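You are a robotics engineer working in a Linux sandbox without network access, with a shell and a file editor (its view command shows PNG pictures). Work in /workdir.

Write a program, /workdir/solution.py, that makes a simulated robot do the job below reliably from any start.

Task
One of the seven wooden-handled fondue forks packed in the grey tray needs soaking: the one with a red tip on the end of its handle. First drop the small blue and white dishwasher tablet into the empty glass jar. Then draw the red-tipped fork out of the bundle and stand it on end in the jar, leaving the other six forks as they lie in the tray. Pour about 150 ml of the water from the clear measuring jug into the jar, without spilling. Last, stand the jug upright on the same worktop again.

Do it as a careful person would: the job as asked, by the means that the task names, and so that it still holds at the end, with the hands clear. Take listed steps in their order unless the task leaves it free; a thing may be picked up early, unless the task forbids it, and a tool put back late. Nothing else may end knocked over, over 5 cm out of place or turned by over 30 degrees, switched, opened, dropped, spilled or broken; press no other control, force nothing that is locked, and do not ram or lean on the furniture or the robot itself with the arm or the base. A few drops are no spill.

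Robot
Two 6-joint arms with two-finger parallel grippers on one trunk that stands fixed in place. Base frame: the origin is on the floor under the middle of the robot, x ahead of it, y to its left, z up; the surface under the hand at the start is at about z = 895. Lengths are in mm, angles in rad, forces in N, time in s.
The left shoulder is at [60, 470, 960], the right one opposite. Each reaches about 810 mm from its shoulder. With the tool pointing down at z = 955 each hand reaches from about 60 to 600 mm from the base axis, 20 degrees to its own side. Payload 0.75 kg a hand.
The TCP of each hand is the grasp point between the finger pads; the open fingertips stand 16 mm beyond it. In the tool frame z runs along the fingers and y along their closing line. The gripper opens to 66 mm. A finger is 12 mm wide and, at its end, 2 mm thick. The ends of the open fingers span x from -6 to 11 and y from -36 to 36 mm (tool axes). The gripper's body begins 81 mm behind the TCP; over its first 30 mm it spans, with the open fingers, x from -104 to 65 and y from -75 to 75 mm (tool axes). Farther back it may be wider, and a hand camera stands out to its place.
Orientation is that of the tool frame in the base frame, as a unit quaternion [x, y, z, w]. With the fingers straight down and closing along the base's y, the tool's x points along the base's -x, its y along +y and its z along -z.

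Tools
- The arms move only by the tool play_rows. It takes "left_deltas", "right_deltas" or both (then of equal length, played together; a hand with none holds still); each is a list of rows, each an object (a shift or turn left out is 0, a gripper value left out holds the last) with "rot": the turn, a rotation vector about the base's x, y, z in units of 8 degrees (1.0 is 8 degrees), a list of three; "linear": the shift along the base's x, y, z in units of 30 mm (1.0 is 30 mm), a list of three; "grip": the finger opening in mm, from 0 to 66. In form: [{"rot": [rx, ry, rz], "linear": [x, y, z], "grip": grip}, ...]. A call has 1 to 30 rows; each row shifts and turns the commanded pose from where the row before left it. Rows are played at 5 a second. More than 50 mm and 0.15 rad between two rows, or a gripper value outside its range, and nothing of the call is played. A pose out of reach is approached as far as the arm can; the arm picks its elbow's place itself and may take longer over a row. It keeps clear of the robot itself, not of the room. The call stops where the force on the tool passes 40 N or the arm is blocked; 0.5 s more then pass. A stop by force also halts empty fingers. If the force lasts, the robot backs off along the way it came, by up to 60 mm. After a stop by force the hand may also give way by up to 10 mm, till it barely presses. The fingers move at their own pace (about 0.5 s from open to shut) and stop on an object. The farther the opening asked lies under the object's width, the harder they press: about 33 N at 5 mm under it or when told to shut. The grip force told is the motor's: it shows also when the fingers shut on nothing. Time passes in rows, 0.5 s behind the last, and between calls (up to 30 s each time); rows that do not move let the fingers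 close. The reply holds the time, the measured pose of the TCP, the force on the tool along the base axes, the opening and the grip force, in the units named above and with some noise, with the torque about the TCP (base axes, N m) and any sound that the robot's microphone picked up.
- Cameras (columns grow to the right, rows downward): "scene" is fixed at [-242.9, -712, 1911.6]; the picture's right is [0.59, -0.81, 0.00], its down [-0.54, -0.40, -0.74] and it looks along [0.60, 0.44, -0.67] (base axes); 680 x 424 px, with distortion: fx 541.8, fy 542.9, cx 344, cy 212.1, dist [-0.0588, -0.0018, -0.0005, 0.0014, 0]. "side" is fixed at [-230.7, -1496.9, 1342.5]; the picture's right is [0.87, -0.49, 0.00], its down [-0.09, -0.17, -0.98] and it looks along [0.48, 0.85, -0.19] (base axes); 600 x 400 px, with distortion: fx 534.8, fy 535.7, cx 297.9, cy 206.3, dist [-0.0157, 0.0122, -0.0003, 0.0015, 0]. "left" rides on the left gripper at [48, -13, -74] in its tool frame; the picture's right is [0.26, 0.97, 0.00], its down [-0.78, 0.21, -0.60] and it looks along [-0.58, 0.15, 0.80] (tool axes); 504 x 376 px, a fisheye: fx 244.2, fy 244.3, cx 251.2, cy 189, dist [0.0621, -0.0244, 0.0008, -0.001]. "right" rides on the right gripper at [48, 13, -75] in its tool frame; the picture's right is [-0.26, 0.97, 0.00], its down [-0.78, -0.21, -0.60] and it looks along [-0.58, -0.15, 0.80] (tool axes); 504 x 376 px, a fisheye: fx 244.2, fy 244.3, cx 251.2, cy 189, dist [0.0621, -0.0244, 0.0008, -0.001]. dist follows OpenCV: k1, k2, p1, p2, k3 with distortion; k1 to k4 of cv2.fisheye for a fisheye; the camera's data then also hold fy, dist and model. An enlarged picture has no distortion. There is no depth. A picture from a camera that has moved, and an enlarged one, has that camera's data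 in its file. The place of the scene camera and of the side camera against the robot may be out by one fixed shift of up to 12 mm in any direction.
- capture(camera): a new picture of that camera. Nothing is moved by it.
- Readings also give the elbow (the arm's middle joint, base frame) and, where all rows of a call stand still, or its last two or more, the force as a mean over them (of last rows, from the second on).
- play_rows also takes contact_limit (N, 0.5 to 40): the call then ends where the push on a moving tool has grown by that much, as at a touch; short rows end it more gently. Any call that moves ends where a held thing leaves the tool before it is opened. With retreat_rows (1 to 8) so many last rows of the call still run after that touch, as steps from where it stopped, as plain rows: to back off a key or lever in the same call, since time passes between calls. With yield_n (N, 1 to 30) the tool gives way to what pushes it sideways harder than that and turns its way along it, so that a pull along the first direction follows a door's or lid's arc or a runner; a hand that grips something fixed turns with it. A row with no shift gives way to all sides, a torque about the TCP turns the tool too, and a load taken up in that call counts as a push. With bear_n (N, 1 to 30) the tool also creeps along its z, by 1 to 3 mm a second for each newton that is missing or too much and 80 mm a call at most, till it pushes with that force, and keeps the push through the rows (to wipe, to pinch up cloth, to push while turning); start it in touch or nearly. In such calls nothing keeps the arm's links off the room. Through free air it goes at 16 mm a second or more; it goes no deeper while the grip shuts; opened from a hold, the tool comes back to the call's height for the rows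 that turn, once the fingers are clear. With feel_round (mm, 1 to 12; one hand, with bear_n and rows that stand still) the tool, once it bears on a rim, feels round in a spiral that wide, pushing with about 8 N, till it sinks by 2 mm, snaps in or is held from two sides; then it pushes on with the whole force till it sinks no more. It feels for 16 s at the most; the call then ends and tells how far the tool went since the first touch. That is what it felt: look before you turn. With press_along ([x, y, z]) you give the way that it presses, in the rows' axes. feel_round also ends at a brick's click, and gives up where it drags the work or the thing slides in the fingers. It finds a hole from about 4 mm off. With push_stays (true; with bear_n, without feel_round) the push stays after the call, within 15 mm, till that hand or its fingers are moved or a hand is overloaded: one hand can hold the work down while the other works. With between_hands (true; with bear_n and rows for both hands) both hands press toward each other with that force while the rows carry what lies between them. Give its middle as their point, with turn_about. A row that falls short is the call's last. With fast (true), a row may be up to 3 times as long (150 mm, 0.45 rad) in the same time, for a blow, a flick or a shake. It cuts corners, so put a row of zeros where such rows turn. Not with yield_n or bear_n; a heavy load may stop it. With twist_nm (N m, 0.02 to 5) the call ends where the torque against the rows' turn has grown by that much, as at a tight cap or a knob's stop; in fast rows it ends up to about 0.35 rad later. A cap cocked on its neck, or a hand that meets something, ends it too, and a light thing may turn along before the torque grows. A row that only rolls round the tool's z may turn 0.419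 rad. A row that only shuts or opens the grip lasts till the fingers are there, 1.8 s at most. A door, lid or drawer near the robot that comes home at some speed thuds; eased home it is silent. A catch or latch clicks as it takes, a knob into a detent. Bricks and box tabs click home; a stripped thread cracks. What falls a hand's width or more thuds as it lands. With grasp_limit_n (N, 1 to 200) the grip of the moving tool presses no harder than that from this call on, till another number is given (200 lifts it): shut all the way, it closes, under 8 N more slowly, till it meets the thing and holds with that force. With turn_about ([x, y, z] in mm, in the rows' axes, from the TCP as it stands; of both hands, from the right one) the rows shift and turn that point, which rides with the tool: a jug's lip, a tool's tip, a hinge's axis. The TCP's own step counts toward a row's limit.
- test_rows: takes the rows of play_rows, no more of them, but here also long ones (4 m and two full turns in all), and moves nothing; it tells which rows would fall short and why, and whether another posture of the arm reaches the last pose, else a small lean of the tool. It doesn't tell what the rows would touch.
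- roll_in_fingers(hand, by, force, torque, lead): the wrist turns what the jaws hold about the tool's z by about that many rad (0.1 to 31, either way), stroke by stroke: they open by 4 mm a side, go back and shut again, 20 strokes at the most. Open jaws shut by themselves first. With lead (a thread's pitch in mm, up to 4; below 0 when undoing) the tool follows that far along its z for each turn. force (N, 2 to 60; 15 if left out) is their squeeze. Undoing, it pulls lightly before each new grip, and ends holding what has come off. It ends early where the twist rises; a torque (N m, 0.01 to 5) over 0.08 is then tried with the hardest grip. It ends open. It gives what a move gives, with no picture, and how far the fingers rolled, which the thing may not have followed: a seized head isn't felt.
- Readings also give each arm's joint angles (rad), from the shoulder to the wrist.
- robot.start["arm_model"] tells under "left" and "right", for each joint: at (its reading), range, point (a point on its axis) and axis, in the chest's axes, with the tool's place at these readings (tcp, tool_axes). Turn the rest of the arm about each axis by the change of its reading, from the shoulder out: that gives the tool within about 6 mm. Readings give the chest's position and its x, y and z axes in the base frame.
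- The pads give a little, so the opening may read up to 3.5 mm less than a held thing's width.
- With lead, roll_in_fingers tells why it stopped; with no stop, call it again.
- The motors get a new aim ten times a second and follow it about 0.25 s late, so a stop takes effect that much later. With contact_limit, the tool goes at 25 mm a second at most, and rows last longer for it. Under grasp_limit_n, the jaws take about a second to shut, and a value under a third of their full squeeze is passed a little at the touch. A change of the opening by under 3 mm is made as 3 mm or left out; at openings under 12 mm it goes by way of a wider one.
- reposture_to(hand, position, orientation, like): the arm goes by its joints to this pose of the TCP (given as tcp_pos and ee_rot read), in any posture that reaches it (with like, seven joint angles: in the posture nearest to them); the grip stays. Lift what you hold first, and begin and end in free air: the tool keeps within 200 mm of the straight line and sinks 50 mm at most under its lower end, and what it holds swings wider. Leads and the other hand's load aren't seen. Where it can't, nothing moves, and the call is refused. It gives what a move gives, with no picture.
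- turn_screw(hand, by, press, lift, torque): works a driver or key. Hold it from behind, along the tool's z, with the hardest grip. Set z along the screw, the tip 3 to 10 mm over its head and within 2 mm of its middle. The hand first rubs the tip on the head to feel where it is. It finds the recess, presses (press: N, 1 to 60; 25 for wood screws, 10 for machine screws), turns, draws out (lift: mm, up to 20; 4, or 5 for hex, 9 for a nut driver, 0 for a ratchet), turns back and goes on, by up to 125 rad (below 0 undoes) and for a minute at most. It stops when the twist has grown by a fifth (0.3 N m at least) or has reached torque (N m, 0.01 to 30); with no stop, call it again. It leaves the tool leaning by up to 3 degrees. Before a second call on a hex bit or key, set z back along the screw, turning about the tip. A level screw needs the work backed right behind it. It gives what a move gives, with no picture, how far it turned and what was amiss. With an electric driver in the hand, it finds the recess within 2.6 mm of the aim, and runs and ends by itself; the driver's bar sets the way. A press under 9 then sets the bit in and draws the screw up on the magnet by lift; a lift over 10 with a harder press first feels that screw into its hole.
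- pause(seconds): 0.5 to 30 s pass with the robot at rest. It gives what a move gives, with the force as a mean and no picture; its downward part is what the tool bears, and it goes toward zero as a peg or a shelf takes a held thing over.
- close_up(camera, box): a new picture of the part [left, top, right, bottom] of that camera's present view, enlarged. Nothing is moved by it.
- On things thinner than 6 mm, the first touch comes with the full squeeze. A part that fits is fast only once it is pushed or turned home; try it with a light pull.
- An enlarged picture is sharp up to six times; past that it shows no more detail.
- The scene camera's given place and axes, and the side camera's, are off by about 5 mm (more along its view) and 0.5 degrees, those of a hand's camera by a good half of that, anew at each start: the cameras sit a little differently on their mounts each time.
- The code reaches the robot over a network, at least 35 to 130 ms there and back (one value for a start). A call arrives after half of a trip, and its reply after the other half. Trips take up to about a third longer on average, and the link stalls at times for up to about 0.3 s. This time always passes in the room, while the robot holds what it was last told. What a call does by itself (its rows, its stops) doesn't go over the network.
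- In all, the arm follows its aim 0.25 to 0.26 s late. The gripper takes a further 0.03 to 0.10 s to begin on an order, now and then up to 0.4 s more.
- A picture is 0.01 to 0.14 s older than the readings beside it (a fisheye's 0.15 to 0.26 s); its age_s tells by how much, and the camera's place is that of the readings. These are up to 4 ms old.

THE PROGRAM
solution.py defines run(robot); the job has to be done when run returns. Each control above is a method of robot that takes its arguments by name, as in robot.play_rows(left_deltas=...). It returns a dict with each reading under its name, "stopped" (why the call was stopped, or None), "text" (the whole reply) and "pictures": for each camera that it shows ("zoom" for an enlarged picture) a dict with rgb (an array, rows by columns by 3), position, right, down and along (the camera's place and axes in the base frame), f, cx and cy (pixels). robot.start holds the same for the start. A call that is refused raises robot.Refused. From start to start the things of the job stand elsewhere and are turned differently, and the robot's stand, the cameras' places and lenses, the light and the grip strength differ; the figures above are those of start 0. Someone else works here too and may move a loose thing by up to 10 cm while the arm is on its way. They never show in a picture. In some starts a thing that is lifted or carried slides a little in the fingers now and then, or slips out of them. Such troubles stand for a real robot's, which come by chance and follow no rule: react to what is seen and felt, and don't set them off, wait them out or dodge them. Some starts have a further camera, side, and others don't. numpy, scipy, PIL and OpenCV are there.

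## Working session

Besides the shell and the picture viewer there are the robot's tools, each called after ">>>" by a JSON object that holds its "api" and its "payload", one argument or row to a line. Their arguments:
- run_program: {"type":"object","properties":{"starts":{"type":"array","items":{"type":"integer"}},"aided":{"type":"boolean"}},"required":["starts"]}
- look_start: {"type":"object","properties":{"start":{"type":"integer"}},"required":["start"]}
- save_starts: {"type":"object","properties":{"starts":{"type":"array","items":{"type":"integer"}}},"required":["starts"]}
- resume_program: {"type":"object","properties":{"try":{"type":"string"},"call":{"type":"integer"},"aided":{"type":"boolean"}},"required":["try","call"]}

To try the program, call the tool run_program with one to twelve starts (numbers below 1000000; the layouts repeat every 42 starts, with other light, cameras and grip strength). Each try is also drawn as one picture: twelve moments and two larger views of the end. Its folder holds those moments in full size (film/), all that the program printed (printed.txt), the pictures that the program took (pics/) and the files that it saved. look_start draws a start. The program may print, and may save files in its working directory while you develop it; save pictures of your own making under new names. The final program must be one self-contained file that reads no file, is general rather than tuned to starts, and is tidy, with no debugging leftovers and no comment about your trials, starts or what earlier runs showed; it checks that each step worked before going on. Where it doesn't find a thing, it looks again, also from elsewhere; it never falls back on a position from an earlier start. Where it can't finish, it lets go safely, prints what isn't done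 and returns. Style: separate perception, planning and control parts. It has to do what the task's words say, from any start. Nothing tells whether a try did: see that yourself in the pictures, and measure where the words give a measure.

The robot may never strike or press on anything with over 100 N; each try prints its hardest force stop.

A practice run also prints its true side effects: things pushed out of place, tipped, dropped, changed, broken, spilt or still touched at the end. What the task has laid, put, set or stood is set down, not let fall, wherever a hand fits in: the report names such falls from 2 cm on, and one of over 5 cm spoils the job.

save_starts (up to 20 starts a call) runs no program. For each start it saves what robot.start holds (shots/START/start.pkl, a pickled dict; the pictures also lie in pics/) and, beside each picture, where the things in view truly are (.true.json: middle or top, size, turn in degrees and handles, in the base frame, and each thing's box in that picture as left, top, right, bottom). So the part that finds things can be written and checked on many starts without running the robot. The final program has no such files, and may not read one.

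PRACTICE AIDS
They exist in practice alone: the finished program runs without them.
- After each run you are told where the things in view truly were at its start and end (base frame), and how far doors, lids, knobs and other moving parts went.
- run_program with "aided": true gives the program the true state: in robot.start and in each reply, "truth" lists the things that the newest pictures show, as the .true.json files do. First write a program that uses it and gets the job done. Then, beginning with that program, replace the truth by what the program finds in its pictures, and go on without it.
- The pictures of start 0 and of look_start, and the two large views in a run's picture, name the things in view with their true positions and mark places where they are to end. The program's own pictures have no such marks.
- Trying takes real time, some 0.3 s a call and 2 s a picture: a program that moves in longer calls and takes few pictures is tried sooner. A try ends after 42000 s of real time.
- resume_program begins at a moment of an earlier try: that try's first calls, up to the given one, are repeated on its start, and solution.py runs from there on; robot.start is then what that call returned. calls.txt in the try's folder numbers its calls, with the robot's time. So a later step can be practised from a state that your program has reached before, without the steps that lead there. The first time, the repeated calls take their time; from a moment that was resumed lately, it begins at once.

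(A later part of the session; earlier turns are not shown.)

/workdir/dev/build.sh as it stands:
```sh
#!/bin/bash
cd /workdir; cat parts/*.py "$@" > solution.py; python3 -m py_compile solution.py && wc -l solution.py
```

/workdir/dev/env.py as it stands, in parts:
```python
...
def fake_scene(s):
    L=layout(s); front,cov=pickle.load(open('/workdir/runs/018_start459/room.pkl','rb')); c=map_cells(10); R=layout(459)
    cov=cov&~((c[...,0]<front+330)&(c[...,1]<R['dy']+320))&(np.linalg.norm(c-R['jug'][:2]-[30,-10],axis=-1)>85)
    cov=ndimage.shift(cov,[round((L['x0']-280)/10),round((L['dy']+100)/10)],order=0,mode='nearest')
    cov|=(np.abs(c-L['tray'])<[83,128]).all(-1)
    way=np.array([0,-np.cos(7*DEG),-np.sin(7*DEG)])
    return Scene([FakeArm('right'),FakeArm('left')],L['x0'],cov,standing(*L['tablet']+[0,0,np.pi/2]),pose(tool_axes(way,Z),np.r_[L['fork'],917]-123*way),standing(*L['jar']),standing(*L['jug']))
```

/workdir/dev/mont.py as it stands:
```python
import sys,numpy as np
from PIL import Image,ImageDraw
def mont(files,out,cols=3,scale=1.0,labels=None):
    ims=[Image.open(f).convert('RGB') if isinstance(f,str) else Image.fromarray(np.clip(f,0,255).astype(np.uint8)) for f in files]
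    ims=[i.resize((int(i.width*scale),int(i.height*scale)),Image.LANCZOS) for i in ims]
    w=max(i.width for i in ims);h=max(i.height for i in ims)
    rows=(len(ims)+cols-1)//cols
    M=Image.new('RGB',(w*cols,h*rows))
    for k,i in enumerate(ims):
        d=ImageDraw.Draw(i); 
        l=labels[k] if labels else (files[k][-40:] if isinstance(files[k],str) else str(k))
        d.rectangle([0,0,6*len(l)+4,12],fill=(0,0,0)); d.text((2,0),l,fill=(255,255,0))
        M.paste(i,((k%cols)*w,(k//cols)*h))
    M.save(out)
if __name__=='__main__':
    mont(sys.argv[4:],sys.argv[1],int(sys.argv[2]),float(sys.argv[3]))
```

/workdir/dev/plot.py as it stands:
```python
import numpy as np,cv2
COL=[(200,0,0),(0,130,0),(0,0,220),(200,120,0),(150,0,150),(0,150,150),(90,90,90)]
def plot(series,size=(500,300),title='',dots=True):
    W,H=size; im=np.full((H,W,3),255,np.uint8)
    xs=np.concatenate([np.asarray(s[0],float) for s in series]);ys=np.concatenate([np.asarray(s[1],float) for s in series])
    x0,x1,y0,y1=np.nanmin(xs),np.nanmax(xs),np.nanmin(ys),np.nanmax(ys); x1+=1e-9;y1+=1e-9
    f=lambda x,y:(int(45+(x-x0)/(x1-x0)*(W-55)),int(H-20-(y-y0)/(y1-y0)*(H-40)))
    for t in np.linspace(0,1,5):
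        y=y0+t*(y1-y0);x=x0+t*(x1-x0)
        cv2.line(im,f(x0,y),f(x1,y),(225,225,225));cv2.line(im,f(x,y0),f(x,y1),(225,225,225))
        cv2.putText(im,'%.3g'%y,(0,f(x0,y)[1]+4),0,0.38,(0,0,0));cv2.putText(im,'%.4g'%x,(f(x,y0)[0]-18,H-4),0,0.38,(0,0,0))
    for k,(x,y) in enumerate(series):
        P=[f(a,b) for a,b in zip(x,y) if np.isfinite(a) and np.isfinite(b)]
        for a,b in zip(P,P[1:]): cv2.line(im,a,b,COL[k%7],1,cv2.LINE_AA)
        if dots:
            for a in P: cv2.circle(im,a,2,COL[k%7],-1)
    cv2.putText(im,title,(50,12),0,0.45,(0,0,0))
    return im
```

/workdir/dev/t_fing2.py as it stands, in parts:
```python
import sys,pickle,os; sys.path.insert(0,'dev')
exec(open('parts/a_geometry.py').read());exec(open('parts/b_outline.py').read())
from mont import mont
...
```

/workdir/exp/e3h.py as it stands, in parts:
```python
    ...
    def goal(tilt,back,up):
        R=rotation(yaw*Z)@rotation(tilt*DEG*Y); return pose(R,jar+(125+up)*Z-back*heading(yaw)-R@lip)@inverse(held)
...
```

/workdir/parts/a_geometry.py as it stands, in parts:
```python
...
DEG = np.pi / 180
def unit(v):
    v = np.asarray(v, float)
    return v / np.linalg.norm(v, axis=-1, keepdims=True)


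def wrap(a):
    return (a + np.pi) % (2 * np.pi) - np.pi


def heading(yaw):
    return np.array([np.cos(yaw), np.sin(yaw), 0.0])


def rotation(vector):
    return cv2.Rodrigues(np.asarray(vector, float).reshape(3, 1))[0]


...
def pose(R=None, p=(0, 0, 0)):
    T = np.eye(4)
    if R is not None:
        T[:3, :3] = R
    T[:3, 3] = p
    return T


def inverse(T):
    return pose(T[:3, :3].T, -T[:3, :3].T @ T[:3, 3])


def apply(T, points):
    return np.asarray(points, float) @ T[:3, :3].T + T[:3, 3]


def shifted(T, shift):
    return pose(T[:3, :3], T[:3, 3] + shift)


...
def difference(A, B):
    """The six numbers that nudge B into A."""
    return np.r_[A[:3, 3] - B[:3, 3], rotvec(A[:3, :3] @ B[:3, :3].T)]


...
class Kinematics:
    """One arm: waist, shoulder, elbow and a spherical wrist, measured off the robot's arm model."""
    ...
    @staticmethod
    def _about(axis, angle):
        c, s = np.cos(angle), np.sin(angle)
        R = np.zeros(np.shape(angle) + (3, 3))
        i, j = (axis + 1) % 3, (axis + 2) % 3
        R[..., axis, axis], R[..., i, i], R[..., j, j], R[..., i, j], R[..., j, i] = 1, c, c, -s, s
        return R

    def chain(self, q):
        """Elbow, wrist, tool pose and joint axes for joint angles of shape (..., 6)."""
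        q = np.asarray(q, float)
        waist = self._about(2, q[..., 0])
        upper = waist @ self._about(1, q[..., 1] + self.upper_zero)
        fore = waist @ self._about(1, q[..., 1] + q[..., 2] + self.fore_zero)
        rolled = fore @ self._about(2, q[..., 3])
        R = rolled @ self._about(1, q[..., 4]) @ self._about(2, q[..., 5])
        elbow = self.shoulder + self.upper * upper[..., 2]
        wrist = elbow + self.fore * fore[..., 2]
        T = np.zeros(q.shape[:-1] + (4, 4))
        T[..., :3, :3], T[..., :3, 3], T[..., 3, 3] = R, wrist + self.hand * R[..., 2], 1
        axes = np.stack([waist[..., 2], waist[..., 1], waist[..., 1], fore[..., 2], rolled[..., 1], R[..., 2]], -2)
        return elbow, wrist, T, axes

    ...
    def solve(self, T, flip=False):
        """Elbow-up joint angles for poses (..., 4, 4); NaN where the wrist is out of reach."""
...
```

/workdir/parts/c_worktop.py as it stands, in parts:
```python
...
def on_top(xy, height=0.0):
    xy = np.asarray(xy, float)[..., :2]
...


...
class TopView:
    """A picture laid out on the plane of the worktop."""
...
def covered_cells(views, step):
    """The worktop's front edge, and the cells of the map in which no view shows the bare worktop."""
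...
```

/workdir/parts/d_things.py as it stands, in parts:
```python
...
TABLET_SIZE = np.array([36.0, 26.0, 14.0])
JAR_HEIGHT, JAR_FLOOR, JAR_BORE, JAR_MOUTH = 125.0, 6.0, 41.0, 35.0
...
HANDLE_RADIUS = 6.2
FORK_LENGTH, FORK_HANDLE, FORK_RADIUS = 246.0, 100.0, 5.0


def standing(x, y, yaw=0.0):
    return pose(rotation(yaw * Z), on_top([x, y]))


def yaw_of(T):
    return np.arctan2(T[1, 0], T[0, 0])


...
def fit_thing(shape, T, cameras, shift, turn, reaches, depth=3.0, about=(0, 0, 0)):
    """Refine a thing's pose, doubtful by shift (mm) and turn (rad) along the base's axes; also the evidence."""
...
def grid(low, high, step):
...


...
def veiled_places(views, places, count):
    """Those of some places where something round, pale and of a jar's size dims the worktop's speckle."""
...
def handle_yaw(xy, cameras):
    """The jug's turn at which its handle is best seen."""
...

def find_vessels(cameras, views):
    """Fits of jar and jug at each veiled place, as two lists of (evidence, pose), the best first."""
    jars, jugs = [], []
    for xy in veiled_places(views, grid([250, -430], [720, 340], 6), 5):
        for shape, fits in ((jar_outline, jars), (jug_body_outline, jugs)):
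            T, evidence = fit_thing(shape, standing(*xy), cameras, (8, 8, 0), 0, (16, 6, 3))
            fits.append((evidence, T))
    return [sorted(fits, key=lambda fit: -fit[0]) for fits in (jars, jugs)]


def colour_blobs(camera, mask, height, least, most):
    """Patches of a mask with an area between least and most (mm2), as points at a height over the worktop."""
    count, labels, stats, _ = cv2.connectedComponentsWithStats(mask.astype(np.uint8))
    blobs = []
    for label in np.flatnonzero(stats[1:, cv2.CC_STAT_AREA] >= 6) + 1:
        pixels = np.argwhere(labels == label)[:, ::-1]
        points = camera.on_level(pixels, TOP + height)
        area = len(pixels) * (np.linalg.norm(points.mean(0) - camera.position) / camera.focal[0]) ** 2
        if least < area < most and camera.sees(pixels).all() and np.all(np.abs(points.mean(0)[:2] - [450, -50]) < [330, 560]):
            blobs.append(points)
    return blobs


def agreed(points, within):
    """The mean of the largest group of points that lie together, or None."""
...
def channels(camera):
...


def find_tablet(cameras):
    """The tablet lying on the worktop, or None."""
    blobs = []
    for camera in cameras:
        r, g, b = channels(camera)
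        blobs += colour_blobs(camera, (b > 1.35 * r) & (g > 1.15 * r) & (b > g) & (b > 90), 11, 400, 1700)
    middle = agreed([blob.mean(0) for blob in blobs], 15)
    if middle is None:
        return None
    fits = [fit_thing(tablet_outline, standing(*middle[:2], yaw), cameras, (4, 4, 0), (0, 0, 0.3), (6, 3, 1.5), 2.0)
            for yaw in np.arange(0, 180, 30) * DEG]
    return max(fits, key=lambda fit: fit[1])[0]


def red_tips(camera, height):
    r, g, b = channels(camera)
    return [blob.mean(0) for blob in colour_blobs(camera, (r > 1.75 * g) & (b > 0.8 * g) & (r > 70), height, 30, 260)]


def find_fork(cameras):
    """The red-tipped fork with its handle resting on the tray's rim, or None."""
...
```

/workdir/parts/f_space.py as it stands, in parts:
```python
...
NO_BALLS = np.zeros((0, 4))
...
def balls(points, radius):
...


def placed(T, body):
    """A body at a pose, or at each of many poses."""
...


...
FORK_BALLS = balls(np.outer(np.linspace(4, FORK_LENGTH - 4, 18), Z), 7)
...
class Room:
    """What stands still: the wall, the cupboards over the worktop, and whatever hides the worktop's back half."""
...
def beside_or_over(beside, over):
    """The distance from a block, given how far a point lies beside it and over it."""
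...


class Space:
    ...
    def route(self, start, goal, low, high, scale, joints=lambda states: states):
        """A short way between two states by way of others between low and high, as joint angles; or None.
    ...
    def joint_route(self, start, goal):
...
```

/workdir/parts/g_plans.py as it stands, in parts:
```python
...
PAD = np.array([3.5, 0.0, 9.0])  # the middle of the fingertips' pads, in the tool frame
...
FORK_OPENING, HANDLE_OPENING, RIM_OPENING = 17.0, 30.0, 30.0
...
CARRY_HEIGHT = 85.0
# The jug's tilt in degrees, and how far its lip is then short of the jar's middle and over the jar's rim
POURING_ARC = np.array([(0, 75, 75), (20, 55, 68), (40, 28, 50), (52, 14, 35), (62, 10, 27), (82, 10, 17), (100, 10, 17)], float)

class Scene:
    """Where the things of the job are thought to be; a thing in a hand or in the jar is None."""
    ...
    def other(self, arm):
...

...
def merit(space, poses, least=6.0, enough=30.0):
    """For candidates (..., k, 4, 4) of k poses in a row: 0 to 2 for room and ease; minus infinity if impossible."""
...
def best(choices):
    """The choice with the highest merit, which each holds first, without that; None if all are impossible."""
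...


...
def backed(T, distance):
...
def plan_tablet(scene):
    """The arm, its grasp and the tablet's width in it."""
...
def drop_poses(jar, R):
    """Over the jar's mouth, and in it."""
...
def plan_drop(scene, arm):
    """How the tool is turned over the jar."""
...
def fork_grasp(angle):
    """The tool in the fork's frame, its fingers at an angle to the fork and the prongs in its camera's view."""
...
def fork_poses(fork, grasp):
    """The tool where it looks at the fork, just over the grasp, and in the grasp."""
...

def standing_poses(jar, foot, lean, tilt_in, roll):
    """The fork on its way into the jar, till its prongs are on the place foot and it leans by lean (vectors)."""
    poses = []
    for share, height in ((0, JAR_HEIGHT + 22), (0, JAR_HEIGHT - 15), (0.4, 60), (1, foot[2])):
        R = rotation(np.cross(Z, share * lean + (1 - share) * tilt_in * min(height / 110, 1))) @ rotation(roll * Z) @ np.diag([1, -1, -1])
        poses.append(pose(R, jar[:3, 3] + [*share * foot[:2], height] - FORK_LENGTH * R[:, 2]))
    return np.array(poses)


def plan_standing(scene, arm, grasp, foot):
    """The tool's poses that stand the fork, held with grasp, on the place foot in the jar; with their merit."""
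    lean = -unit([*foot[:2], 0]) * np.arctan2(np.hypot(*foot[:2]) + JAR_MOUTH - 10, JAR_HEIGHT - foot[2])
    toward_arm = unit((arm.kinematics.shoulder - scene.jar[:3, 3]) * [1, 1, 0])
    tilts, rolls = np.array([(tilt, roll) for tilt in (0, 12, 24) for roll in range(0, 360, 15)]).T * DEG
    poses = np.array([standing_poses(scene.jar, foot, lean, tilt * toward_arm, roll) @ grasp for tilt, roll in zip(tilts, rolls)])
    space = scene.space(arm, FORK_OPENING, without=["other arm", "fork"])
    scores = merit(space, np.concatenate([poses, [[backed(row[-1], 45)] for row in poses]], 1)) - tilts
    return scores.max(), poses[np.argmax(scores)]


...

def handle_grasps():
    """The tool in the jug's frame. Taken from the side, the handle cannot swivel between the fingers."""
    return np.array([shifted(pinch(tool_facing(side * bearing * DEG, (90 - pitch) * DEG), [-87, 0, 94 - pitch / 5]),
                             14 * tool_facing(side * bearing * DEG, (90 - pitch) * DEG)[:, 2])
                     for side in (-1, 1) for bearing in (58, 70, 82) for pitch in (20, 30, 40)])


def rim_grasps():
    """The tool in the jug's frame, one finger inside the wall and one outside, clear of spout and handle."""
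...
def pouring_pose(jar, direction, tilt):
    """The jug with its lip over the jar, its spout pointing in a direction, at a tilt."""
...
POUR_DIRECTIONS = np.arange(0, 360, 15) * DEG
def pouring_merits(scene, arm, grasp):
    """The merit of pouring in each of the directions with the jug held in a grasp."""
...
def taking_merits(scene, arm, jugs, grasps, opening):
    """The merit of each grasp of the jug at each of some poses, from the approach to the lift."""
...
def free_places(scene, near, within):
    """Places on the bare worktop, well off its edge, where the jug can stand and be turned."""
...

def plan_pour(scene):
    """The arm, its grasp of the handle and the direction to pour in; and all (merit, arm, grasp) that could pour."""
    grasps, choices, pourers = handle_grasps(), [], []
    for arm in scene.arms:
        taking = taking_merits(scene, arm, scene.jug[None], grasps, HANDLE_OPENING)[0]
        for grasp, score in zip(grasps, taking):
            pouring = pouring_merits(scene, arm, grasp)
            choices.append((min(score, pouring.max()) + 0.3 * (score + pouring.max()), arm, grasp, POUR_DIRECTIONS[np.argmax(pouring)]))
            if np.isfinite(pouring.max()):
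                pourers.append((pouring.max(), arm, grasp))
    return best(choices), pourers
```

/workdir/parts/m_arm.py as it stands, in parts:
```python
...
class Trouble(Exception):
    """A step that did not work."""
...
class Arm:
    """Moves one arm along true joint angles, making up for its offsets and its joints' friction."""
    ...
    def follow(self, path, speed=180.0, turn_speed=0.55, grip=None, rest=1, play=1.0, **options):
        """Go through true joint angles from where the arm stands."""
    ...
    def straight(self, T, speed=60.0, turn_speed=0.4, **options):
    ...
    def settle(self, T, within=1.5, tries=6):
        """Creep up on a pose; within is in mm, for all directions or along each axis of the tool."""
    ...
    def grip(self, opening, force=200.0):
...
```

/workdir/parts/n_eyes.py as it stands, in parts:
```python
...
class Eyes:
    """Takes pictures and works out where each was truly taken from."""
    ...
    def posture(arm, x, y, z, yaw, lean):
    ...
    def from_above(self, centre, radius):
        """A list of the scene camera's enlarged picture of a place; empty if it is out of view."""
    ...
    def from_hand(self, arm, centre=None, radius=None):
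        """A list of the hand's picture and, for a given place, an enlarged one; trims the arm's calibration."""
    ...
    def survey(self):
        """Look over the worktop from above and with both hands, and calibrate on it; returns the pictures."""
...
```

```bash
cd /workdir; python3 - <<'EOF'
p='parts/g_plans.py'; s=open(p).read()
a=s.index('def plan_standing'); b=s.index('def handle_grasps')
s=s[:a]+'''def footholds(direction, tablet=None):
    """(handicap, place on the jar's floor) for the prongs, off the tablet and so that the fork leans in a direction."""
    holds = []
    for aside in np.array([0, 25, -25, 50, -50, 80, -80]) * DEG:
        for radius in (12, 18, 24, 30):
            foot = (JAR_FLOOR + 3) * Z - radius * heading(direction + aside)
            gap = 6 if radius > 20 else 0
            if tablet is not None:
                gap = min(beside_or_over(*(np.abs(apply(inverse(tablet), foot)[:2]) - TABLET_SIZE[:2] / 2)) - 6, 6)
            holds.append((0.4 * aside ** 2 + radius / 60 + 0.1 * (6 - max(gap, -2)), foot + (gap < 2) * TABLET_SIZE[2] * Z))
    return [min(holds[k:k + 4], key=lambda hold: hold[0]) for k in range(0, len(holds), 4)]


def plan_standing(scene, arm, grasp, holds):
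    """The merit and the tool's poses that stand the fork, held with grasp, on one of the footholds in the jar."""
    toward_arm = unit((arm.kinematics.shoulder - scene.jar[:3, 3]) * [1, 1, 0])
    poses, handicaps = [], []
    for handicap, foot in holds:
        lean = -unit([*foot[:2], 0]) * np.arctan2(np.hypot(*foot[:2]) + JAR_MOUTH - 9, JAR_HEIGHT - foot[2])
        for tilt in np.array([0, 12, 24]) * DEG:
            forks = standing_poses(scene.jar, foot, lean, tilt * toward_arm)
            for roll in np.arange(0, 360, 15) * DEG:
                tools = forks @ pose(rotation(roll * Z)) @ grasp
                poses.append([*tools, backed(tools[-1], 45)])
                handicaps.append(handicap + tilt)
    scores = merit(scene.space(arm, FORK_OPENING, without=["other arm", "fork"]), np.array(poses)) - handicaps
    return scores.max(), poses[np.argmax(scores)]


def plan_fork(scene, holds):
    """The arm and its grasp."""
    choices = []
    for arm in scene.arms:
        for angle in np.array([35, 45, 55, 65, 75, 85]) * DEG:
            grasp = fork_grasp(angle)
            poses = fork_poses(scene.fork, grasp)
            score = min(merit(scene.space(arm, None, without=["other arm"], low=True), poses, 0, 15),
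                        merit(scene.space(arm, FORK_OPENING, without=["other arm"]), shifted(poses[-1], 110 * Z)[None]))
            if np.isfinite(score):
                choices.append((score + plan_standing(scene, arm, grasp, holds)[0] - 0.6 * abs(angle - 1), arm, grasp))
    return best(choices)


'''+s[b:]
s=s.replace("def standing_poses(jar, foot, lean, tilt_in, roll):","def standing_poses(jar, foot, lean, tilt_in):").replace(" @ rotation(roll * Z) @ np.diag([1, -1, -1])"," @ np.diag([1, -1, -1])")
a=s.index('def plan_pour')
s=s[:a]+'''def carrying_route(scene, arm, grasp, start, goal):
    """Joint angles that carry the jug, upright, from one pose to another; or None."""
    space = scene.space(arm, 10, placed(inverse(grasp), JUG_BALLS), without=["jug"])

    def joints(states):
        T = np.tile(np.eye(4), (len(states), 1, 1))
        T[:, :3, :3], T[:, :3, 3] = Kinematics.about(2, states[:, 3]), states[:, :3]
        return arm.kinematics.solve(T @ grasp)

    turn = wrap(yaw_of(goal) - yaw_of(start))
    for way in (turn, turn - 2 * np.pi * np.sign(turn)):
        a, b = np.r_[start[:3, 3], yaw_of(start)], np.r_[goal[:3, 3], yaw_of(start) + way]
        low, high = np.minimum(a, b) - [220, 120, 0, 0.8], np.maximum(a, b) + [60, 120, 150, 0.8]
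        path = space.route(a, b, low, high, np.array([1, 1, 1, 130]), joints)
        if path is not None:
            return path
    return None


def find_pourers(scene):
    """(merit for each direction, arm, grasp) of all handle grasps with which the jar can be filled."""
    pourers = [(pouring_merits(scene, arm, grasp), arm, grasp) for arm in scene.arms for grasp in handle_grasps()]
    return [pourer for pourer in pourers if pourer[0].max() > 0.8]


def plan_pour(scene, pourers, least):
    """The arm, its grasp of the jug as it stands, and the direction to pour in; None if nothing has the least merit."""
    choices = []
    for pouring, arm, grasp in pourers:
        taking = taking_merits(scene, arm, scene.jug[None], grasp[None], HANDLE_OPENING)[0, 0]
        if taking > least:
            choices.append((taking + 2 * pouring.max(), arm, grasp, POUR_DIRECTIONS[np.argmax(pouring)]))
    for _, arm, grasp, direction in sorted(choices, key=lambda choice: -choice[0])[:6]:
        if carrying_route(scene, arm, grasp, shifted(scene.jug, CARRY_HEIGHT * Z), pouring_pose(scene.jar, direction, 0)) is not None:
            return arm, grasp, direction
    return None


def plan_restaging(scene, pourers):
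    """The arm, its grasp and its opening, and a new pose of the jug in which its handle is easier to take."""
    here = scene.jug[:2, 3]
    jugs = np.array([standing(*place, yaw) for place in free_places(scene, here, 210) for yaw in np.arange(0, 360, 20) * DEG])
    if not len(jugs):
        return None
    top = sorted(pourers, key=lambda pourer: -pourer[0].max())[:10]
    worth = np.max([taking_merits(scene, arm, jugs, grasp[None], HANDLE_OPENING)[:, 0] + 2 * pouring.max()
                    for pouring, arm, grasp in top], 0)
    nearer = -np.linalg.norm(jugs[:, :2, 3] - top[0][1].kinematics.shoulder[:2], axis=1) / 200
    turn = np.abs(wrap(np.arctan2(jugs[:, 1, 0], jugs[:, 0, 0]) - yaw_of(scene.jug)))
    worth = np.where(np.isfinite(worth), worth - np.linalg.norm(jugs[:, :2, 3] - here, axis=1) / 600 - 0.1 * turn, nearer)
    choices = []
    for arm in scene.arms:
        for grasps, opening, bonus in ((handle_grasps(), HANDLE_OPENING, 0.3), (rim_grasps(), RIM_OPENING, 0.0)):
            taking = taking_merits(scene, arm, scene.jug[None], grasps, opening)[0]
            for k in np.argsort(-taking)[:min(np.isfinite(taking).sum(), 10)]:
                scores = worth + bonus + np.minimum(taking_merits(scene, arm, jugs, grasps[k][None], opening)[:, 0], taking[k])
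                choices += [(scores[j], arm, grasps[k], opening, jugs[j]) for j in np.argsort(-scores)[:2] if np.isfinite(scores[j])]
    for _, arm, grasp, opening, jug in sorted(choices, key=lambda choice: -choice[0])[:10]:
        if carrying_route(scene, arm, grasp, *[shifted(T, CARRY_HEIGHT * Z) for T in (scene.jug, jug)]) is not None:
            return arm, grasp, opening, jug
    return None
'''
open(p,'w').write(s)
p='parts/a_geometry.py'; s=open(p).read()
s=s.replace("def _about(","def about(").replace("self._about(","self.about(")
open(p,'w').write(s)
EOF
cat > dev/t_plan.py <<'EOF'
exec(open('/workdir/dev/env.py').read())
import time
def gn(g): return ('H' if g[2,3]<110 else 'R%d/'%round(np.arctan2(g[1,3],g[0,3])/DEG))+'az%d p%d'%(round(np.arctan2(g[1,2],g[0,2])/DEG),round(np.arcsin(-g[2,2])/DEG))
for s in (map(int,sys.argv[1:]) if sys.argv[1:] else range(42)):
    sc=fake_scene(s); t=time.time(); out='%2d jar %s jug %s %4.0f|'%(s,sc.jar[:2,3],sc.jug[:2,3].round(),yaw_of(sc.jug)/DEG)
    pourers=find_pourers(sc)
    for k in range(3):
        p=plan_pour(sc,pourers,1.0)
        if p: break
        r=plan_restaging(sc,pourers)
        if r is None: out+=' NORESTAGE'; break
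        out+=' %s %s %.1f-> %s %d |'%(r[0].side[0],gn(r[1]),taking_merits(sc,r[0],np.array([sc.jug,r[3]]),r[1][None],30).min(),r[3][:2,3].round(),round(yaw_of(r[3])/DEG)); sc.jug=r[3]
    d=0 if p is None else p[2]
    out+=' pour '+('NONE' if p is None else '%s %s dir%d %.1f %.1f'%(p[0].side[0],gn(p[1]),round(d/DEG),taking_merits(sc,p[0],sc.jug[None],p[1][None],30)[0,0],pouring_merits(sc,*p[:2]).max()))
    holds=footholds(d); sc=fake_scene(s)
    p=plan_fork(sc,holds); out+=' | fork '+('NONE' if p is None else '%s b%d %.1f'%(p[0].side[0],round(np.arccos(p[1][2,2])/DEG),plan_standing(sc,*p,holds)[0]))
    print(out,'%.0fs'%(time.time()-t))
EOF
export OMP_NUM_THREADS=1; python3 dev/t_plan.py $(seq 0 20) > out/a.txt & python3 dev/t_plan.py $(seq 21 41) > out/b.txt; wait; cat out/a.txt out/b.txt | tr -s ' ' | tr -d '.' | head -0; cat out/a.txt out/b.txt | tr -s ' '
```

```text
 0 jar [394. 157.] jug [ 576. -169.] -165| r R72/az155 p50 1.6-> [ 516. -109.] -100 | pour l Haz82 p20 dir285 1.7 1.4 | fork r b85 1.2 1s
 1 jar [499. 21.] jug [ 625. -237.] -118| r R-122/az155 p50 1.6-> [ 595. -237.] -80 | pour r Haz82 p30 dir330 2.0 1.2 | fork r b75 1.4 1s
 2 jar [298. 22.] jug [ 577. -228.] -174| r R97/az180 p50 2.0-> [ 487. -198.] 140 | pour r Haz-82 p30 dir105 2.0 1.4 | fork r b65 1.6 1s
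 3 jar [477. 44.] jug [ 485. -140.] -81| pour r Haz82 p30 dir330 1.9 1.2 | fork l b55 0.8 0s
 4 jar [476. 150.] jug [479. 13.] 160| l R47/az130 p50 1.5-> [329. 223.] 180 | pour l Haz82 p20 dir285 2.0 1.4 | fork l b65 1.6 1s
 5 jar [440. -12.] jug [ 616. -188.] -9| pour r Haz70 p30 dir330 2.0 1.4 | fork r b75 1.6 1s
 6 jar [451. 23.] jug [ 528. -204.] -88| pour r Haz82 p40 dir330 1.8 1.3 | fork r b65 1.4 1s
 7 jar [477. 105.] jug [ 593. -218.] -177| r R72/az155 p50 1.7-> [383. -8.] -80 | pour l Haz58 p30 dir255 2.0 1.4 | fork r b85 1.3 1s
 8 jar [517. 230.] jug [536. 90.] 79| pour l Haz-82 p20 dir0 1.1 1.4 | fork l b65 1.6 1s
 9 jar [390. 238.] jug [532. -45.] -22| pour l Haz-58 p30 dir60 2.0 1.4 | fork l b85 1.6 1s
10 jar [455. 58.] jug [ 518. -222.] 175| r R97/az180 p50 2.0-> [ 518. -222.] 140 | pour r Haz-82 p30 dir135 2.0 1.2 | fork l b45 1.3 1s
11 jar [470. 121.] jug [ 474. -151.] -95| pour l Haz58 p30 dir255 1.6 1.4 | fork l b45 1.4 1s
12 jar [404. -22.] jug [ 596. -236.] -30| pour r Haz82 p20 dir15 1.9 1.4 | fork r b65 1.6 1s
13 jar [486. 76.] jug [ 565. -163.] -20| pour r Haz82 p20 dir330 1.9 0.9 | fork l b65 1.1 1s
14 jar [485. 12.] jug [ 520. -174.] -92| r R-147/az130 p50 2.0-> [ 550. -234.] -80 | pour r Haz70 p20 dir330 2.0 1.2 | fork r b85 1.4 1s
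15 jar [534. 83.] jug [ 559. -110.] -86| r R-147/az130 p50 1.5-> [379. 40.] -60 | pour l Haz-70 p30 dir45 2.0 1.4 | fork l b35 1.1 1s
16 jar [373. 139.] jug [ 604. -200.] 32| r Haz-58 p30 1.8-> [484. 10.] 40 | pour l Haz-70 p30 dir345 2.0 1.4 | fork r b85 1.3 1s
17 jar [479. -27.] jug [ 576. -214.] 63| pour r Haz-70 p30 dir120 2.0 1.4 | fork r b75 1.6 0s
18 jar [509. 155.] jug [ 662. -156.] -4| r Haz70 p30 2.0-> [572. -96.] 0 | pour l Haz-58 p30 dir30 1.2 1.4 | fork l b35 1.2 1s
19 jar [390. 229.] jug [488. -24.] -162| r R-72/az-155 p50 1.3-> [488. -84.] -100 | pour l Haz82 p30 dir285 2.0 1.4 | fork l b85 1.6 1s
20 jar [ 468. -109.] jug [ 519. -286.] -166| r R96/az180 p70 2.0-> [ 489. -286.] 120 | pour r Haz-82 p20 dir75 2.0 1.4 | fork r b65 1.6 1s
21 jar [340. -58.] jug [ 580. -236.] 172| r R122/az-155 p50 2.0-> [ 520. -176.] 140 | pour r Haz-82 p30 dir90 2.0 1.4 | fork r b65 1.6 1s
22 jar [464. 48.] jug [ 527. -105.] -21| pour r Haz82 p30 dir330 1.4 1.3 | fork r b85 1.4 1s
23 jar [293. 44.] jug [ 625. -266.] -13| pour r Haz70 p30 dir345 2.0 1.4 | fork r b65 1.6 1s
24 jar [440. 282.] jug [533. 14.] -79| pour l Haz70 p40 dir255 2.0 1.4 | fork l b85 1.6 1s
25 jar [ 518. -173.] jug [ 466. -353.] 95| pour r Haz-58 p40 dir90 2.0 1.0 | fork r b65 1.4 1s
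26 jar [437. 44.] jug [ 583. -220.] 13| pour r Haz82 p30 dir330 2.0 1.3 | fork r b65 1.4 1s
27 jar [486. 137.] jug [611. -75.] -14| r Haz82 p30 2.0-> [521. -15.] 0 | pour l Haz-82 p40 dir45 2.0 1.4 | fork l b45 1.3 1s
28 jar [485. 155.] jug [487. -73.] -118| pour l Haz70 p40 dir270 1.6 1.0 | fork l b75 1.6 1s
29 jar [490. 223.] jug [635. 12.] 6| pour l Haz-70 p30 dir0 1.7 1.3 | fork l b75 1.6 1s
30 jar [409. 122.] jug [ 547. -225.] 6| pour r Haz82 p20 dir330 2.0 0.8 | fork l b55 1.6 1s
31 jar [487. 182.] jug [534. 35.] 12| pour l Haz-82 p40 dir45 2.0 1.4 | fork l b55 1.4 0s
32 jar [390. 138.] jug [483. -67.] -100| pour l Haz82 p40 dir240 1.8 1.3 | fork l b75 1.6 1s
33 jar [471. 88.] jug [490. -61.] 103| r Haz-58 p40 1.4-> [490. -61.] 20 | pour l Haz-58 p30 dir30 1.8 1.4 | fork l b65 1.5 1s
34 jar [435. 25.] jug [ 520. -122.] 180| r R122/az-155 p50 2.0-> [ 490. -122.] 140 | pour r Haz-82 p40 dir135 1.9 1.4 | fork r b65 1.4 1s
35 jar [459. 134.] jug [504. -21.] 69| r Haz-58 p30 2.0-> [474. -21.] 40 | pour l Haz-70 p30 dir45 2.0 1.3 | fork l b65 1.6 1s
36 jar [390. 161.] jug [ 530. -157.] 86| r Haz-82 p30 1.7-> [470. 23.] 60 | pour l Haz-82 p40 dir0 1.6 1.4 | fork l b75 1.6 1s
37 jar [527. 147.] jug [567. -23.] 7| pour l Haz-58 p40 dir45 1.8 1.4 | fork l b55 1.4 0s
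38 jar [387. 147.] jug [ 482. -114.] 152| r Haz-70 p40 1.6-> [482. 36.] 60 | pour l Haz-82 p20 dir345 1.9 1.4 | fork l b45 1.6 1s
39 jar [394. 13.] jug [ 606. -185.] -2| pour r Haz70 p30 dir330 2.0 1.4 | fork r b75 1.6 1s
40 jar [496. 38.] jug [ 471. -105.] 168| r Haz-82 p30 1.8-> [ 471. -105.] 40 | pour r Haz82 p30 dir330 2.0 1.0 | fork l b65 0.7 1s
41 jar [422. 269.] jug [ 481. -179.] 100| r Haz-58 p30 1.5-> [481. 31.] 40 | pour l Haz-58 p30 dir30 2.0 1.4 | fork l b55 1.6 1s
```

```bash
cd /workdir; python3 - <<'EOF'
p='parts/g_plans.py'; s=open(p).read()
s=s.replace("(0, 75, 75), (20, 55, 68), (40, 28, 50), (52, 14, 35)","(0, 75, 95), (20, 55, 85), (40, 28, 58), (52, 14, 36)")
open(p,'w').write(s)

p='parts/d_things.py'; s=open(p).read()
a=s.index('def find_vessels'); b=s.index('def colour_blobs')
s=s[:a]+'''def vessel_fits(shape, places, cameras):
    """(evidence, pose) of a round vessel fitted at each place, the best first."""
    fits = [fit_thing(shape, standing(*xy), cameras, (8, 8, 0), 0, (16, 6, 3))[::-1] for xy in places]
    return sorted(fits, key=lambda fit: -fit[0])


def with_handle(body, cameras):
    """The jug's whole pose, given that of its round body."""
    T = standing(*body[:2, 3], handle_yaw(body[:2, 3], cameras))
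    return fit_thing(jug_outline, T, cameras, (2, 2, 0), (0, 0, 0.1), (5, 2))[0]


def find_vessels(cameras, views):
    """The jar and the jug, anywhere on the worktop; None for both if one is missing."""
    places = veiled_places(views, grid([250, -430], [720, 340], 6), 5)
    pairs = [(min(a, b), a + b, jar, jug) for a, jar in vessel_fits(jar_outline, places, cameras)
             for b, jug in vessel_fits(jug_body_outline, places, cameras) if np.linalg.norm(jar[:2, 3] - jug[:2, 3]) > 80]
    weaker, _, jar, jug = max(pairs, key=lambda pair: pair[1], default=(0, 0, None, None))
    return (jar, with_handle(jug, cameras)) if weaker > SURE else (None, None)


def refind_vessel(shape, last, other, cameras):
    """A vessel that stood at last and may have been moved a hand's width, though not onto the other; or None."""
    places = last[:2, 3] + grid([-126, -126], [127, 127], 6)
    places = places[np.linalg.norm(places - other[:2, 3], axis=1) > 80]
    places = [last[:2, 3]] + veiled_places([TopView(camera) for camera in cameras], places, 3)
    fits = vessel_fits(shape, places, cameras)
    print("      refind", [(round(e, 2), (T[:2, 3] - last[:2, 3]).round(1).tolist()) for e, T in fits])  #DBG
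    return fits[0][1] if fits[0][0] > SURE else None


'''+s[b:]
s=s.replace("FORK_LENGTH, FORK_HANDLE, FORK_RADIUS = 246.0, 100.0, 5.0\n","FORK_LENGTH, FORK_HANDLE, FORK_RADIUS = 246.0, 100.0, 5.0\nSURE = 0.95  # the evidence under an outline that shows a vessel is there\n")
s=s.replace('''def standing(x, y, yaw=0.0):
    return pose(rotation(yaw * Z), on_top([x, y]))''','''def standing(x, y, yaw=0.0, height=0.0):
    return pose(rotation(yaw * Z), on_top([x, y], height))''')
a=s.index('def find_tablet'); b=s.index('def red_tips')
s=s[:a]+'''def find_tablet(cameras, height=0.0, near=None, within=np.inf):
    """The tablet lying at a height over the worktop, within some distance of a place; or None."""
    middles = []
    for camera in cameras:
        r, g, b = channels(camera)
        blue = (b > 1.35 * r) & (g > 1.15 * r) & (b > g) & (b > 70)
        middles += [blob.mean(0) for blob in colour_blobs(camera, blue, height + 11, 300, 1700)]
    middle = agreed([middle for middle in middles if near is None or np.linalg.norm(middle[:2] - near[:2]) < within], 15)
    if middle is None:
        return None
    fits = [fit_thing(tablet_outline, standing(*middle[:2], yaw, height), cameras, (4, 4, 0), (0, 0, 0.3), (6, 3, 1.5), 2.0)
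            for yaw in np.arange(0, 180, 30) * DEG]
    return max(fits, key=lambda fit: fit[1])[0]


'''+s[b:]
open(p,'w').write(s)
EOF
cat > parts/p_job.py <<'EOF'


# ======================================================================================
# Control: the job, step by step
# ======================================================================================


def need(value, trouble):
    if value is None:
        raise Trouble(trouble)
    return value


def apart(A, B):
    return np.linalg.norm(A[:3, 3] - B[:3, 3])


class Job:
    def __init__(self, robot):
        self.arms = [Arm(robot, side) for side in ("right", "left")]
        self.eyes = Eyes(robot, self.arms)
        self.scene = None
        self.tablet_in_jar = None

    # ---- moving and looking

    def travel(self, arm, goal, opening, held=NO_BALLS, grip=None):
        """Go to joint angles or a pose by a free way."""
        q = goal if goal.ndim == 1 else arm.kinematics.solve(goal)
        path = None if np.isnan(q).any() else self.scene.space(arm, opening, held).joint_route(arm.q, q)
        arm.follow(need(path, f"the {arm.side} arm finds no free way"), grip=grip)

    def park(self, arm):
        q = Eyes.posture(arm, *Eyes.PARK)
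        if np.abs(q - arm.q).max() > 0.1:
            self.travel(arm, q, 66)

    def look(self, arm, centre, radius):
        return self.eyes.from_hand(arm, centre, radius) + self.eyes.from_above(centre, radius + 90)

    def look_for_jar(self, arm):
        """Find the jar anew; tells how far it is from where it was thought to be."""
        scene, last = self.scene, self.scene.jar
        cameras = self.look(arm, apply(last, 70 * Z), 100)
        scene.jar = need(refind_vessel(jar_outline, last, scene.jug, cameras), "the jar is not to be seen")
        return apart(scene.jar, last)

    def find_things(self):
        cameras = self.eyes.survey()
        views = [TopView(camera) for camera in cameras]
        jar, jug = find_vessels(cameras, views)
        self.scene = Scene(self.arms, *covered_cells(views, Room.CELL), need(find_tablet(cameras), "no tablet is to be seen"),
                           need(find_fork(cameras), "no red-tipped fork is to be seen"), need(jar, "no jar and jug are to be seen"), jug)
        print("found", [T[:3, 3].round(1).tolist() for T in (self.scene.tablet, self.scene.fork, jar, jug)], round(yaw_of(jug) / DEG))  #DBG

    # ---- the tablet

    def take_tablet(self):
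        scene = self.scene
        for _ in range(4):
            arm, grasp, width = need(plan_tablet(scene), "the tablet is out of reach")
            self.park(scene.other(arm))
            G = scene.tablet @ grasp
            self.travel(arm, shifted(G, 90 * Z), width + 16, grip=width + 16)
            arm.straight(backed(G, 60))
            last = scene.tablet
            scene.tablet = need(find_tablet(self.eyes.from_hand(arm, last[:3, 3], 50)), "the tablet is not to be seen")
            turn = wrap(2 * (yaw_of(scene.tablet) - yaw_of(last))) / 2
            print("   tablet", arm.side, width, (scene.tablet - last)[:2, 3].round(1), round(turn / DEG, 1))  #DBG
            if apart(scene.tablet, last) < 12 and abs(turn) < 0.25:
                break
            arm.straight(shifted(G, 90 * Z))
        G = standing(*scene.tablet[:2, 3], yaw_of(last) + turn) @ grasp
        arm.straight(backed(G, 22))
        arm.settle(backed(G, 22), 2)
        arm.straight(G, speed=30)
        arm.settle(G, 1.5, 3)
        print("   at", difference(arm.pose, G)[:3].round(1), arm.force)  #DBG
        opening = arm.grip(0, 15)
        print("   opening", opening)  #DBG
        arm.straight(shifted(G, 90 * Z))
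        if not width - 6 < arm.opening < width + 4:
            raise Trouble("the tablet is not in the fingers")
        return arm

    def drop_tablet(self):
        scene = self.scene
        arm = self.take_tablet()
        width = arm.opening
        for _ in range(4):
            R = need(plan_drop(scene, arm), "the jar is out of reach")
            self.travel(arm, drop_poses(scene.jar, R)[0], width, balls([PAD], 22))
            if self.look_for_jar(arm) < 12:
                break
        over, inside = drop_poses(scene.jar, R)
        arm.settle(shifted(inside, 30 * Z), 3)
        arm.straight(inside, speed=40)
        arm.settle(inside, 3, 2)
        arm.grip(width + 9)
        arm.straight(over)
        self.look_in_jar(arm)

    def look_in_jar(self, arm):
        jar = self.scene.jar
        tablet = find_tablet(self.look(arm, jar[:3, 3], 60), JAR_FLOOR, jar[:3, 3], JAR_BORE - 5)
        self.tablet_in_jar = inverse(jar) @ need(tablet, "the tablet is not to be seen in the jar")
        print("   in jar", self.tablet_in_jar[:2, 3].round(1), round(yaw_of(self.tablet_in_jar) / DEG))  #DBG

    # ---- the fork

    def footholds(self):
        scene = self.scene
        pourers = find_pourers(scene)
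        plan = plan_pour(scene, pourers, 1.0)
        if plan is None:
            restaged = copy.copy(scene)
            restaged.jug = (plan_restaging(scene, pourers) or [scene.jug])[-1]
            plan = plan_pour(restaged, pourers, 0.0)
        return footholds(plan[2] if plan else 0.0, self.tablet_in_jar)

    def take_fork(self, holds):
        scene = self.scene
        for _ in range(4):
            arm, grasp = need(plan_fork(scene, holds), "the fork is out of reach")
            self.park(scene.other(arm))
            view = fork_poses(scene.fork, grasp)[0]
            self.travel(arm, shifted(view, 30 * Z), FORK_OPENING, grip=FORK_OPENING)
            arm.straight(view)
            last = scene.fork
            scene.fork = need(find_fork(self.eyes.from_hand(arm, apply(last, 40 * Z), 60)), "the red tip is not to be seen")
            print("   fork", arm.side, round(np.arccos(grasp[2, 2]) / DEG), difference(scene.fork, last).round(2))  #DBG
            if apart(scene.fork, last) < 12:
                break
        _, over, G = fork_poses(scene.fork, grasp)
        arm.straight(over, speed=40)
        arm.settle(over, np.array([3, 1, 3]))
        self.eyes.from_hand(arm, apply(last, 40 * Z), 40)  #DBG
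        arm.straight(G, speed=20)
        arm.settle(G, np.array([3, 1.2, 2]), 3)
        print("   at", (difference(arm.pose, G)[:3] @ G[:3, :3]).round(1), arm.force)  #DBG
        opening = arm.grip(0)
        print("   opening", opening)  #DBG
        arm.straight(shifted(G, 30 * Z), speed=30)
        arm.straight(shifted(G, 110 * Z))
        if not 4 < arm.opening < 13:
            raise Trouble("the fork is not in the fingers")
        return arm, grasp

    def stand_fork(self):
        scene = self.scene
        holds = self.footholds()
        arm, grasp = self.take_fork(holds)
        self.eyes.from_hand(arm, apply(arm.pose @ inverse(grasp), 200 * Z), 80)  #DBG
        for _ in range(4):
            score, poses = plan_standing(scene, arm, grasp, holds)
            if not np.isfinite(score):
                raise Trouble("the fork cannot be brought over the jar")
            self.travel(arm, poses[0], 10, placed(inverse(grasp), FORK_BALLS))
            last = scene.jar
            if self.look_for_jar(arm) < 12:
                break
        entry, mouth, middle, down, clear = [shifted(T, (scene.jar - last)[:3, 3]) for T in poses]
        arm.settle(entry, 2.5)
        arm.straight(mouth, speed=40)
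        arm.straight(middle, speed=40)
        arm.settle(middle, 3, 2)
        arm.straight(shifted(down, 8 * Z), speed=30)
        arm.settle(down, 2, 4)
        print("   down", difference(arm.pose, down)[:3].round(1), "prongs", (apply(arm.pose @ inverse(grasp), FORK_LENGTH * Z) - scene.jar[:3, 3]).round(1))  #DBG
        self.look(arm, apply(scene.jar, 60 * Z), 90)  #DBG
        arm.grip(FORK_OPENING)
        arm.grip(44)
        arm.straight(clear, speed=40)
        scene.fork_in_jar = inverse(scene.jar) @ down @ inverse(grasp)
        self.look(arm, apply(scene.jar, 120 * Z), 130)  #DBG
        self.park(arm)
EOF
cat > exp/e7.py <<'EOF'


def run(robot):
    job=Job(robot)
    try:
        job.find_things(); print('[%d]'%len(robot.log))
        job.drop_tablet(); print('[%d]'%len(robot.log))
        job.stand_fork(); print('[%d]'%len(robot.log))
    except Trouble as e: print('TROUBLE',e,len(robot.log),robot.last.get('text'))
EOF
dev/build.sh exp/e7.py dev/rec.py
```

```text
1689 solution.py
```

>>> {"api": "run_program", "payload": {
  "starts": [500,501]
}}

```text
start 500: the program ran to its end; ended at 180 s after 89 calls; force stops 0; side effects: none; picture: runs/020_start500/film.png
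truly, at the start (base frame, mm): dishwasher tablet middle [322.0, 4.0, 902.0], turned -81.0 degrees; empty jar middle [387.0, 147.0, 957.0], turned 0.0 degrees; fondue fork middle [320.0, -178.0, 916.0], turned -90.0 degrees; empty jar top [387.0, 147.0, 901.0], turned 0.0 degrees; measuring jug middle [503.0, -125.0, 965.0], turned 152.0 degrees; right worktop top [430.0, -300.0, 895.0], turned -90.0 degrees; fondue fork middle [299.0, -178.0, 916.0], turned -90.0 degrees; fondue fork middle [341.0, -178.0, 916.0], turned -90.0 degrees; thermometer button middle [316.0, -632.0, 917.0], slid to -0.0 (shut 0.0, open 5.0); probe thermometer middle [352.0, -731.0, 904.0], turned -160.0 degrees; kettle switch middle [553.0, -488.0, 933.0], turned to 0.0 degrees (shut 0.0, open 14.0); kettle lid middle [651.0, -435.0, 1110.0], turned to -0.0 degrees (shut 0.0, open 82.0); tap spout middle [605.0, 640.0, 1033.0], turned to 0.0 degrees (shut -25.0, open 55.0); fork tray middle [320.0, -181.0, 910.0], turned 0.0 degrees; kettle middle [650.0, -463.0, 1009.0], turned -90.0 degrees; top utensil drawer middle [445.0, -555.0, 796.0], slid to 0.0 (shut 0.0, open 410.0)
truly, at the end (base frame, mm): dishwasher tablet middle [397.0, 153.0, 908.0], turned -93.0 degrees; empty jar middle [387.0, 147.0, 957.0], turned 0.0 degrees; fondue fork middle [374.0, 125.0, 1008.0], turned 58.0 degrees; empty jar top [387.0, 147.0, 901.0], turned 0.0 degrees; measuring jug middle [503.0, -125.0, 965.0], turned 152.0 degrees; right worktop top [430.0, -300.0, 895.0], turned -90.0 degrees; fondue fork middle [293.0, -173.0, 916.0], turned -90.0 degrees; fondue fork middle [339.0, -174.0, 916.0], turned -90.0 degrees; thermometer button middle [316.0, -632.0, 917.0], slid to -0.0 (shut 0.0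, open 5.0); probe thermometer middle [352.0, -731.0, 904.0], turned -160.0 degrees; cooker front left knob middle [230.0, -920.0, 857.0], turned to 180.0 degrees (shut 180.0, open 0.0)
truly, parts that move: thermometer button slides from 0 (shut) to 5 (open) mm: -0 at the start, -0 to -0 on the way, -0 at the end; kettle switch turns from 0 (shut) to 14 (open) degrees: 0 at the start, 0 to 0 on the way, 0 at the end; kettle lid turns from 0 (shut) to 82 (open) degrees: -0 at the start, -0 to -0 on the way, -0 at the end; tap spout turns from -25 (shut) to 55 (open) degrees: 0 at the start, 0 to 0 on the way, 0 at the end; top utensil drawer slides from 0 (shut) to 410 (open) mm: 0 at the start, 0 to 0 on the way, 0 at the end; cooker front left knob turns from 180 (shut) to 0 (open) degrees: 180 at the start, 180 to 180 on the way, 180 at the end; kitchen tap lever turns from 0 (shut) to 32 (open) degrees: -0 at the start, -0 to -0 on the way, -0 at the end; top cutlery drawer slides from 0 (shut) to 410 (open) mm: 0 at the start, 0 to 0 on the way, 0 at the end
found [[319.4, 5.7, 895.0], [318.3, -53.1, 932.1], [386.8, 146.3, 895.0], [481.5, -115.4, 895.0]] 152
[23]
   tablet left 26.0 [ 0.8 -2.8] 2.4
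   at [ 0.1 -0.4 -0.4] [ 0.8 -4.6  6.3]
   opening 25.6
      refind [(1.31, [0.2, -0.0]), (1.3, [0.2, -0.0])]
   in jar [8.1 7.5] 176
[48]
   fork left 45 [-0.27 -1.89 -1.59  0.01  0.   -0.  ]
   at [ 5.2 -0.4 -4. ] [ 12.  -18.3  18.8]
   opening 8.8
      refind [(1.06, [-0.4, -0.2]), (1.06, [-0.4, -0.2])]
   down [ 0.7  0.1 -0.7] prongs [ 9.  29.9  8.8]
[90]

start 501: the program ran to its end; ended at 92 s after 35 calls; force stops 0; side effects: none; picture: runs/020_start501/film.png
truly, at the start (base frame, mm): dishwasher tablet middle [455.0, -117.0, 902.0], turned 134.0 degrees; empty jar middle [394.0, 13.0, 957.0], turned -127.0 degrees; fondue fork middle [370.0, -284.0, 916.0], turned -90.0 degrees; empty jar top [394.0, 13.0, 901.0], turned -127.0 degrees; measuring jug middle [583.0, -184.0, 965.0], turned -2.0 degrees; right worktop top [480.0, -350.0, 895.0], turned -90.0 degrees; fondue fork middle [349.0, -284.0, 916.0], turned -90.0 degrees; fondue fork middle [391.0, -284.0, 916.0], turned -90.0 degrees; fondue fork middle [307.0, -284.0, 916.0], turned -90.0 degrees; fondue fork middle [328.0, -284.0, 916.0], turned -90.0 degrees; fondue fork middle [412.0, -284.0, 916.0], turned -90.0 degrees; fork tray middle [370.0, -287.0, 910.0], turned 0.0 degrees; fondue fork middle [433.0, -284.0, 916.0], turned -90.0 degrees; tap spout middle [655.0, 590.0, 1033.0], turned to 0.0 degrees (shut -25.0, open 55.0)
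truly, at the end (base frame, mm): dishwasher tablet middle [370.0, -81.0, 902.0], turned 138.0 degrees; empty jar middle [394.0, 13.0, 957.0], turned -127.0 degrees; fondue fork middle [370.0, -284.0, 916.0], turned -90.0 degrees; empty jar top [394.0, 13.0, 901.0], turned -127.0 degrees; measuring jug middle [583.0, -184.0, 965.0], turned -2.0 degrees; right worktop top [480.0, -350.0, 895.0], turned -90.0 degrees; fondue fork middle [349.0, -284.0, 916.0], turned -90.0 degrees; fondue fork middle [391.0, -284.0, 916.0], turned -90.0 degrees; fondue fork middle [433.0, -284.0, 916.0], turned -90.0 degrees; fondue fork middle [412.0, -284.0, 916.0], turned -90.0 degrees; fondue fork middle [328.0, -284.0, 916.0], turned -90.0 degrees; fondue fork middle [307.0, -284.0, 916.0], turned -90.0 degrees; fork tray middle [370.0, -287.0, 910.0], turned 0.0 degrees; top cutlery drawer middle [495.0, -25.0, 796.0], slid to 0.0 (shut 0.0, open 410.0); wooden block middle [710.0, -35.0, 1005.0], turned -90.0 degrees; compost bucket middle [705.0, 165.0, 963.0], turned -90.0 degrees
truly, parts that move: tap spout turns from -25 (shut) to 55 (open) degrees: 0 at the start, 0 to 0 on the way, 0 at the end; thermometer button slides from 0 (shut) to 5 (open) mm: -0 at the start, -0 to -0 on the way, -0 at the end; cooker front left knob turns from 180 (shut) to 0 (open) degrees: 180 at the start, 180 to 180 on the way, 180 at the end; kettle lid turns from 0 (shut) to 82 (open) degrees: -0 at the start, -0 to -0 on the way, -0 at the end; kettle switch turns from 0 (shut) to 14 (open) degrees: 0 at the start, 0 to 0 on the way, 0 at the end; top cutlery drawer slides from 0 (shut) to 410 (open) mm: 0 at the start, 0 to 0 on the way, 0 at the end; kitchen tap lever turns from 0 (shut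) to 32 (open) degrees: -0 at the start, -0 to -0 on the way, -0 at the end; soap pump slides from 0 (shut) to 12 (open) mm: -0 at the start, -0 to -0 on the way, -0 at the end
found [[453.7, -118.4, 895.0], [371.2, -161.6, 931.8], [395.4, 11.4, 895.0], [610.0, -186.5, 895.0]] -1
[25]
   tablet right 26.0 [3.1 0.9] 2.6
   at [-1. -0. -1.] [-10.7 -10.    0.3]
   opening 0.0
TROUBLE the tablet is not in the fingers 36 time: 92.0
left_tcp_pos: [166.4, 698.3, 1172.5]
left_ee_rot: [-0.482, 0.874, 0.031, 0.048]
left_force: [1.9, 2.8, 1.0]
left_moment: [-0.03, -0.03, 0.0]
left_grip_width: 65.9
left_grip_force: 0.0
left_joint angles: [-1.14, -0.361, 0.0, 1.559, 0.005, 1.831, -0.131]
left_elbow: [39.2, 424.0, 1262.1]
right_tcp_pos: [457.8, -119.8, 994.0]
right_ee_rot: [-0.383, 0.917, 0.045, 0.105]
right_force: [-2.1, -2.4, -9.9]
right_moment: [0.36, -0.27, 0.02]
right_grip_width: 0.0
right_grip_force: 18.0
right_joint angles: [0.714, 0.454, 0.0, 1.166, 0.021, 1.295, -0.08]
right_elbow: [200.1, -349.0, 1203.1]
right joints allow a turn about the tool's z of: [3.142, -2.967]
chest position: [0.1, 0.0, 960.0]
chest axes: [[1.0, 0.0, 0.0], [0.0, 1.0, 0.0], [0.0, 0.0, 1.0]]
```

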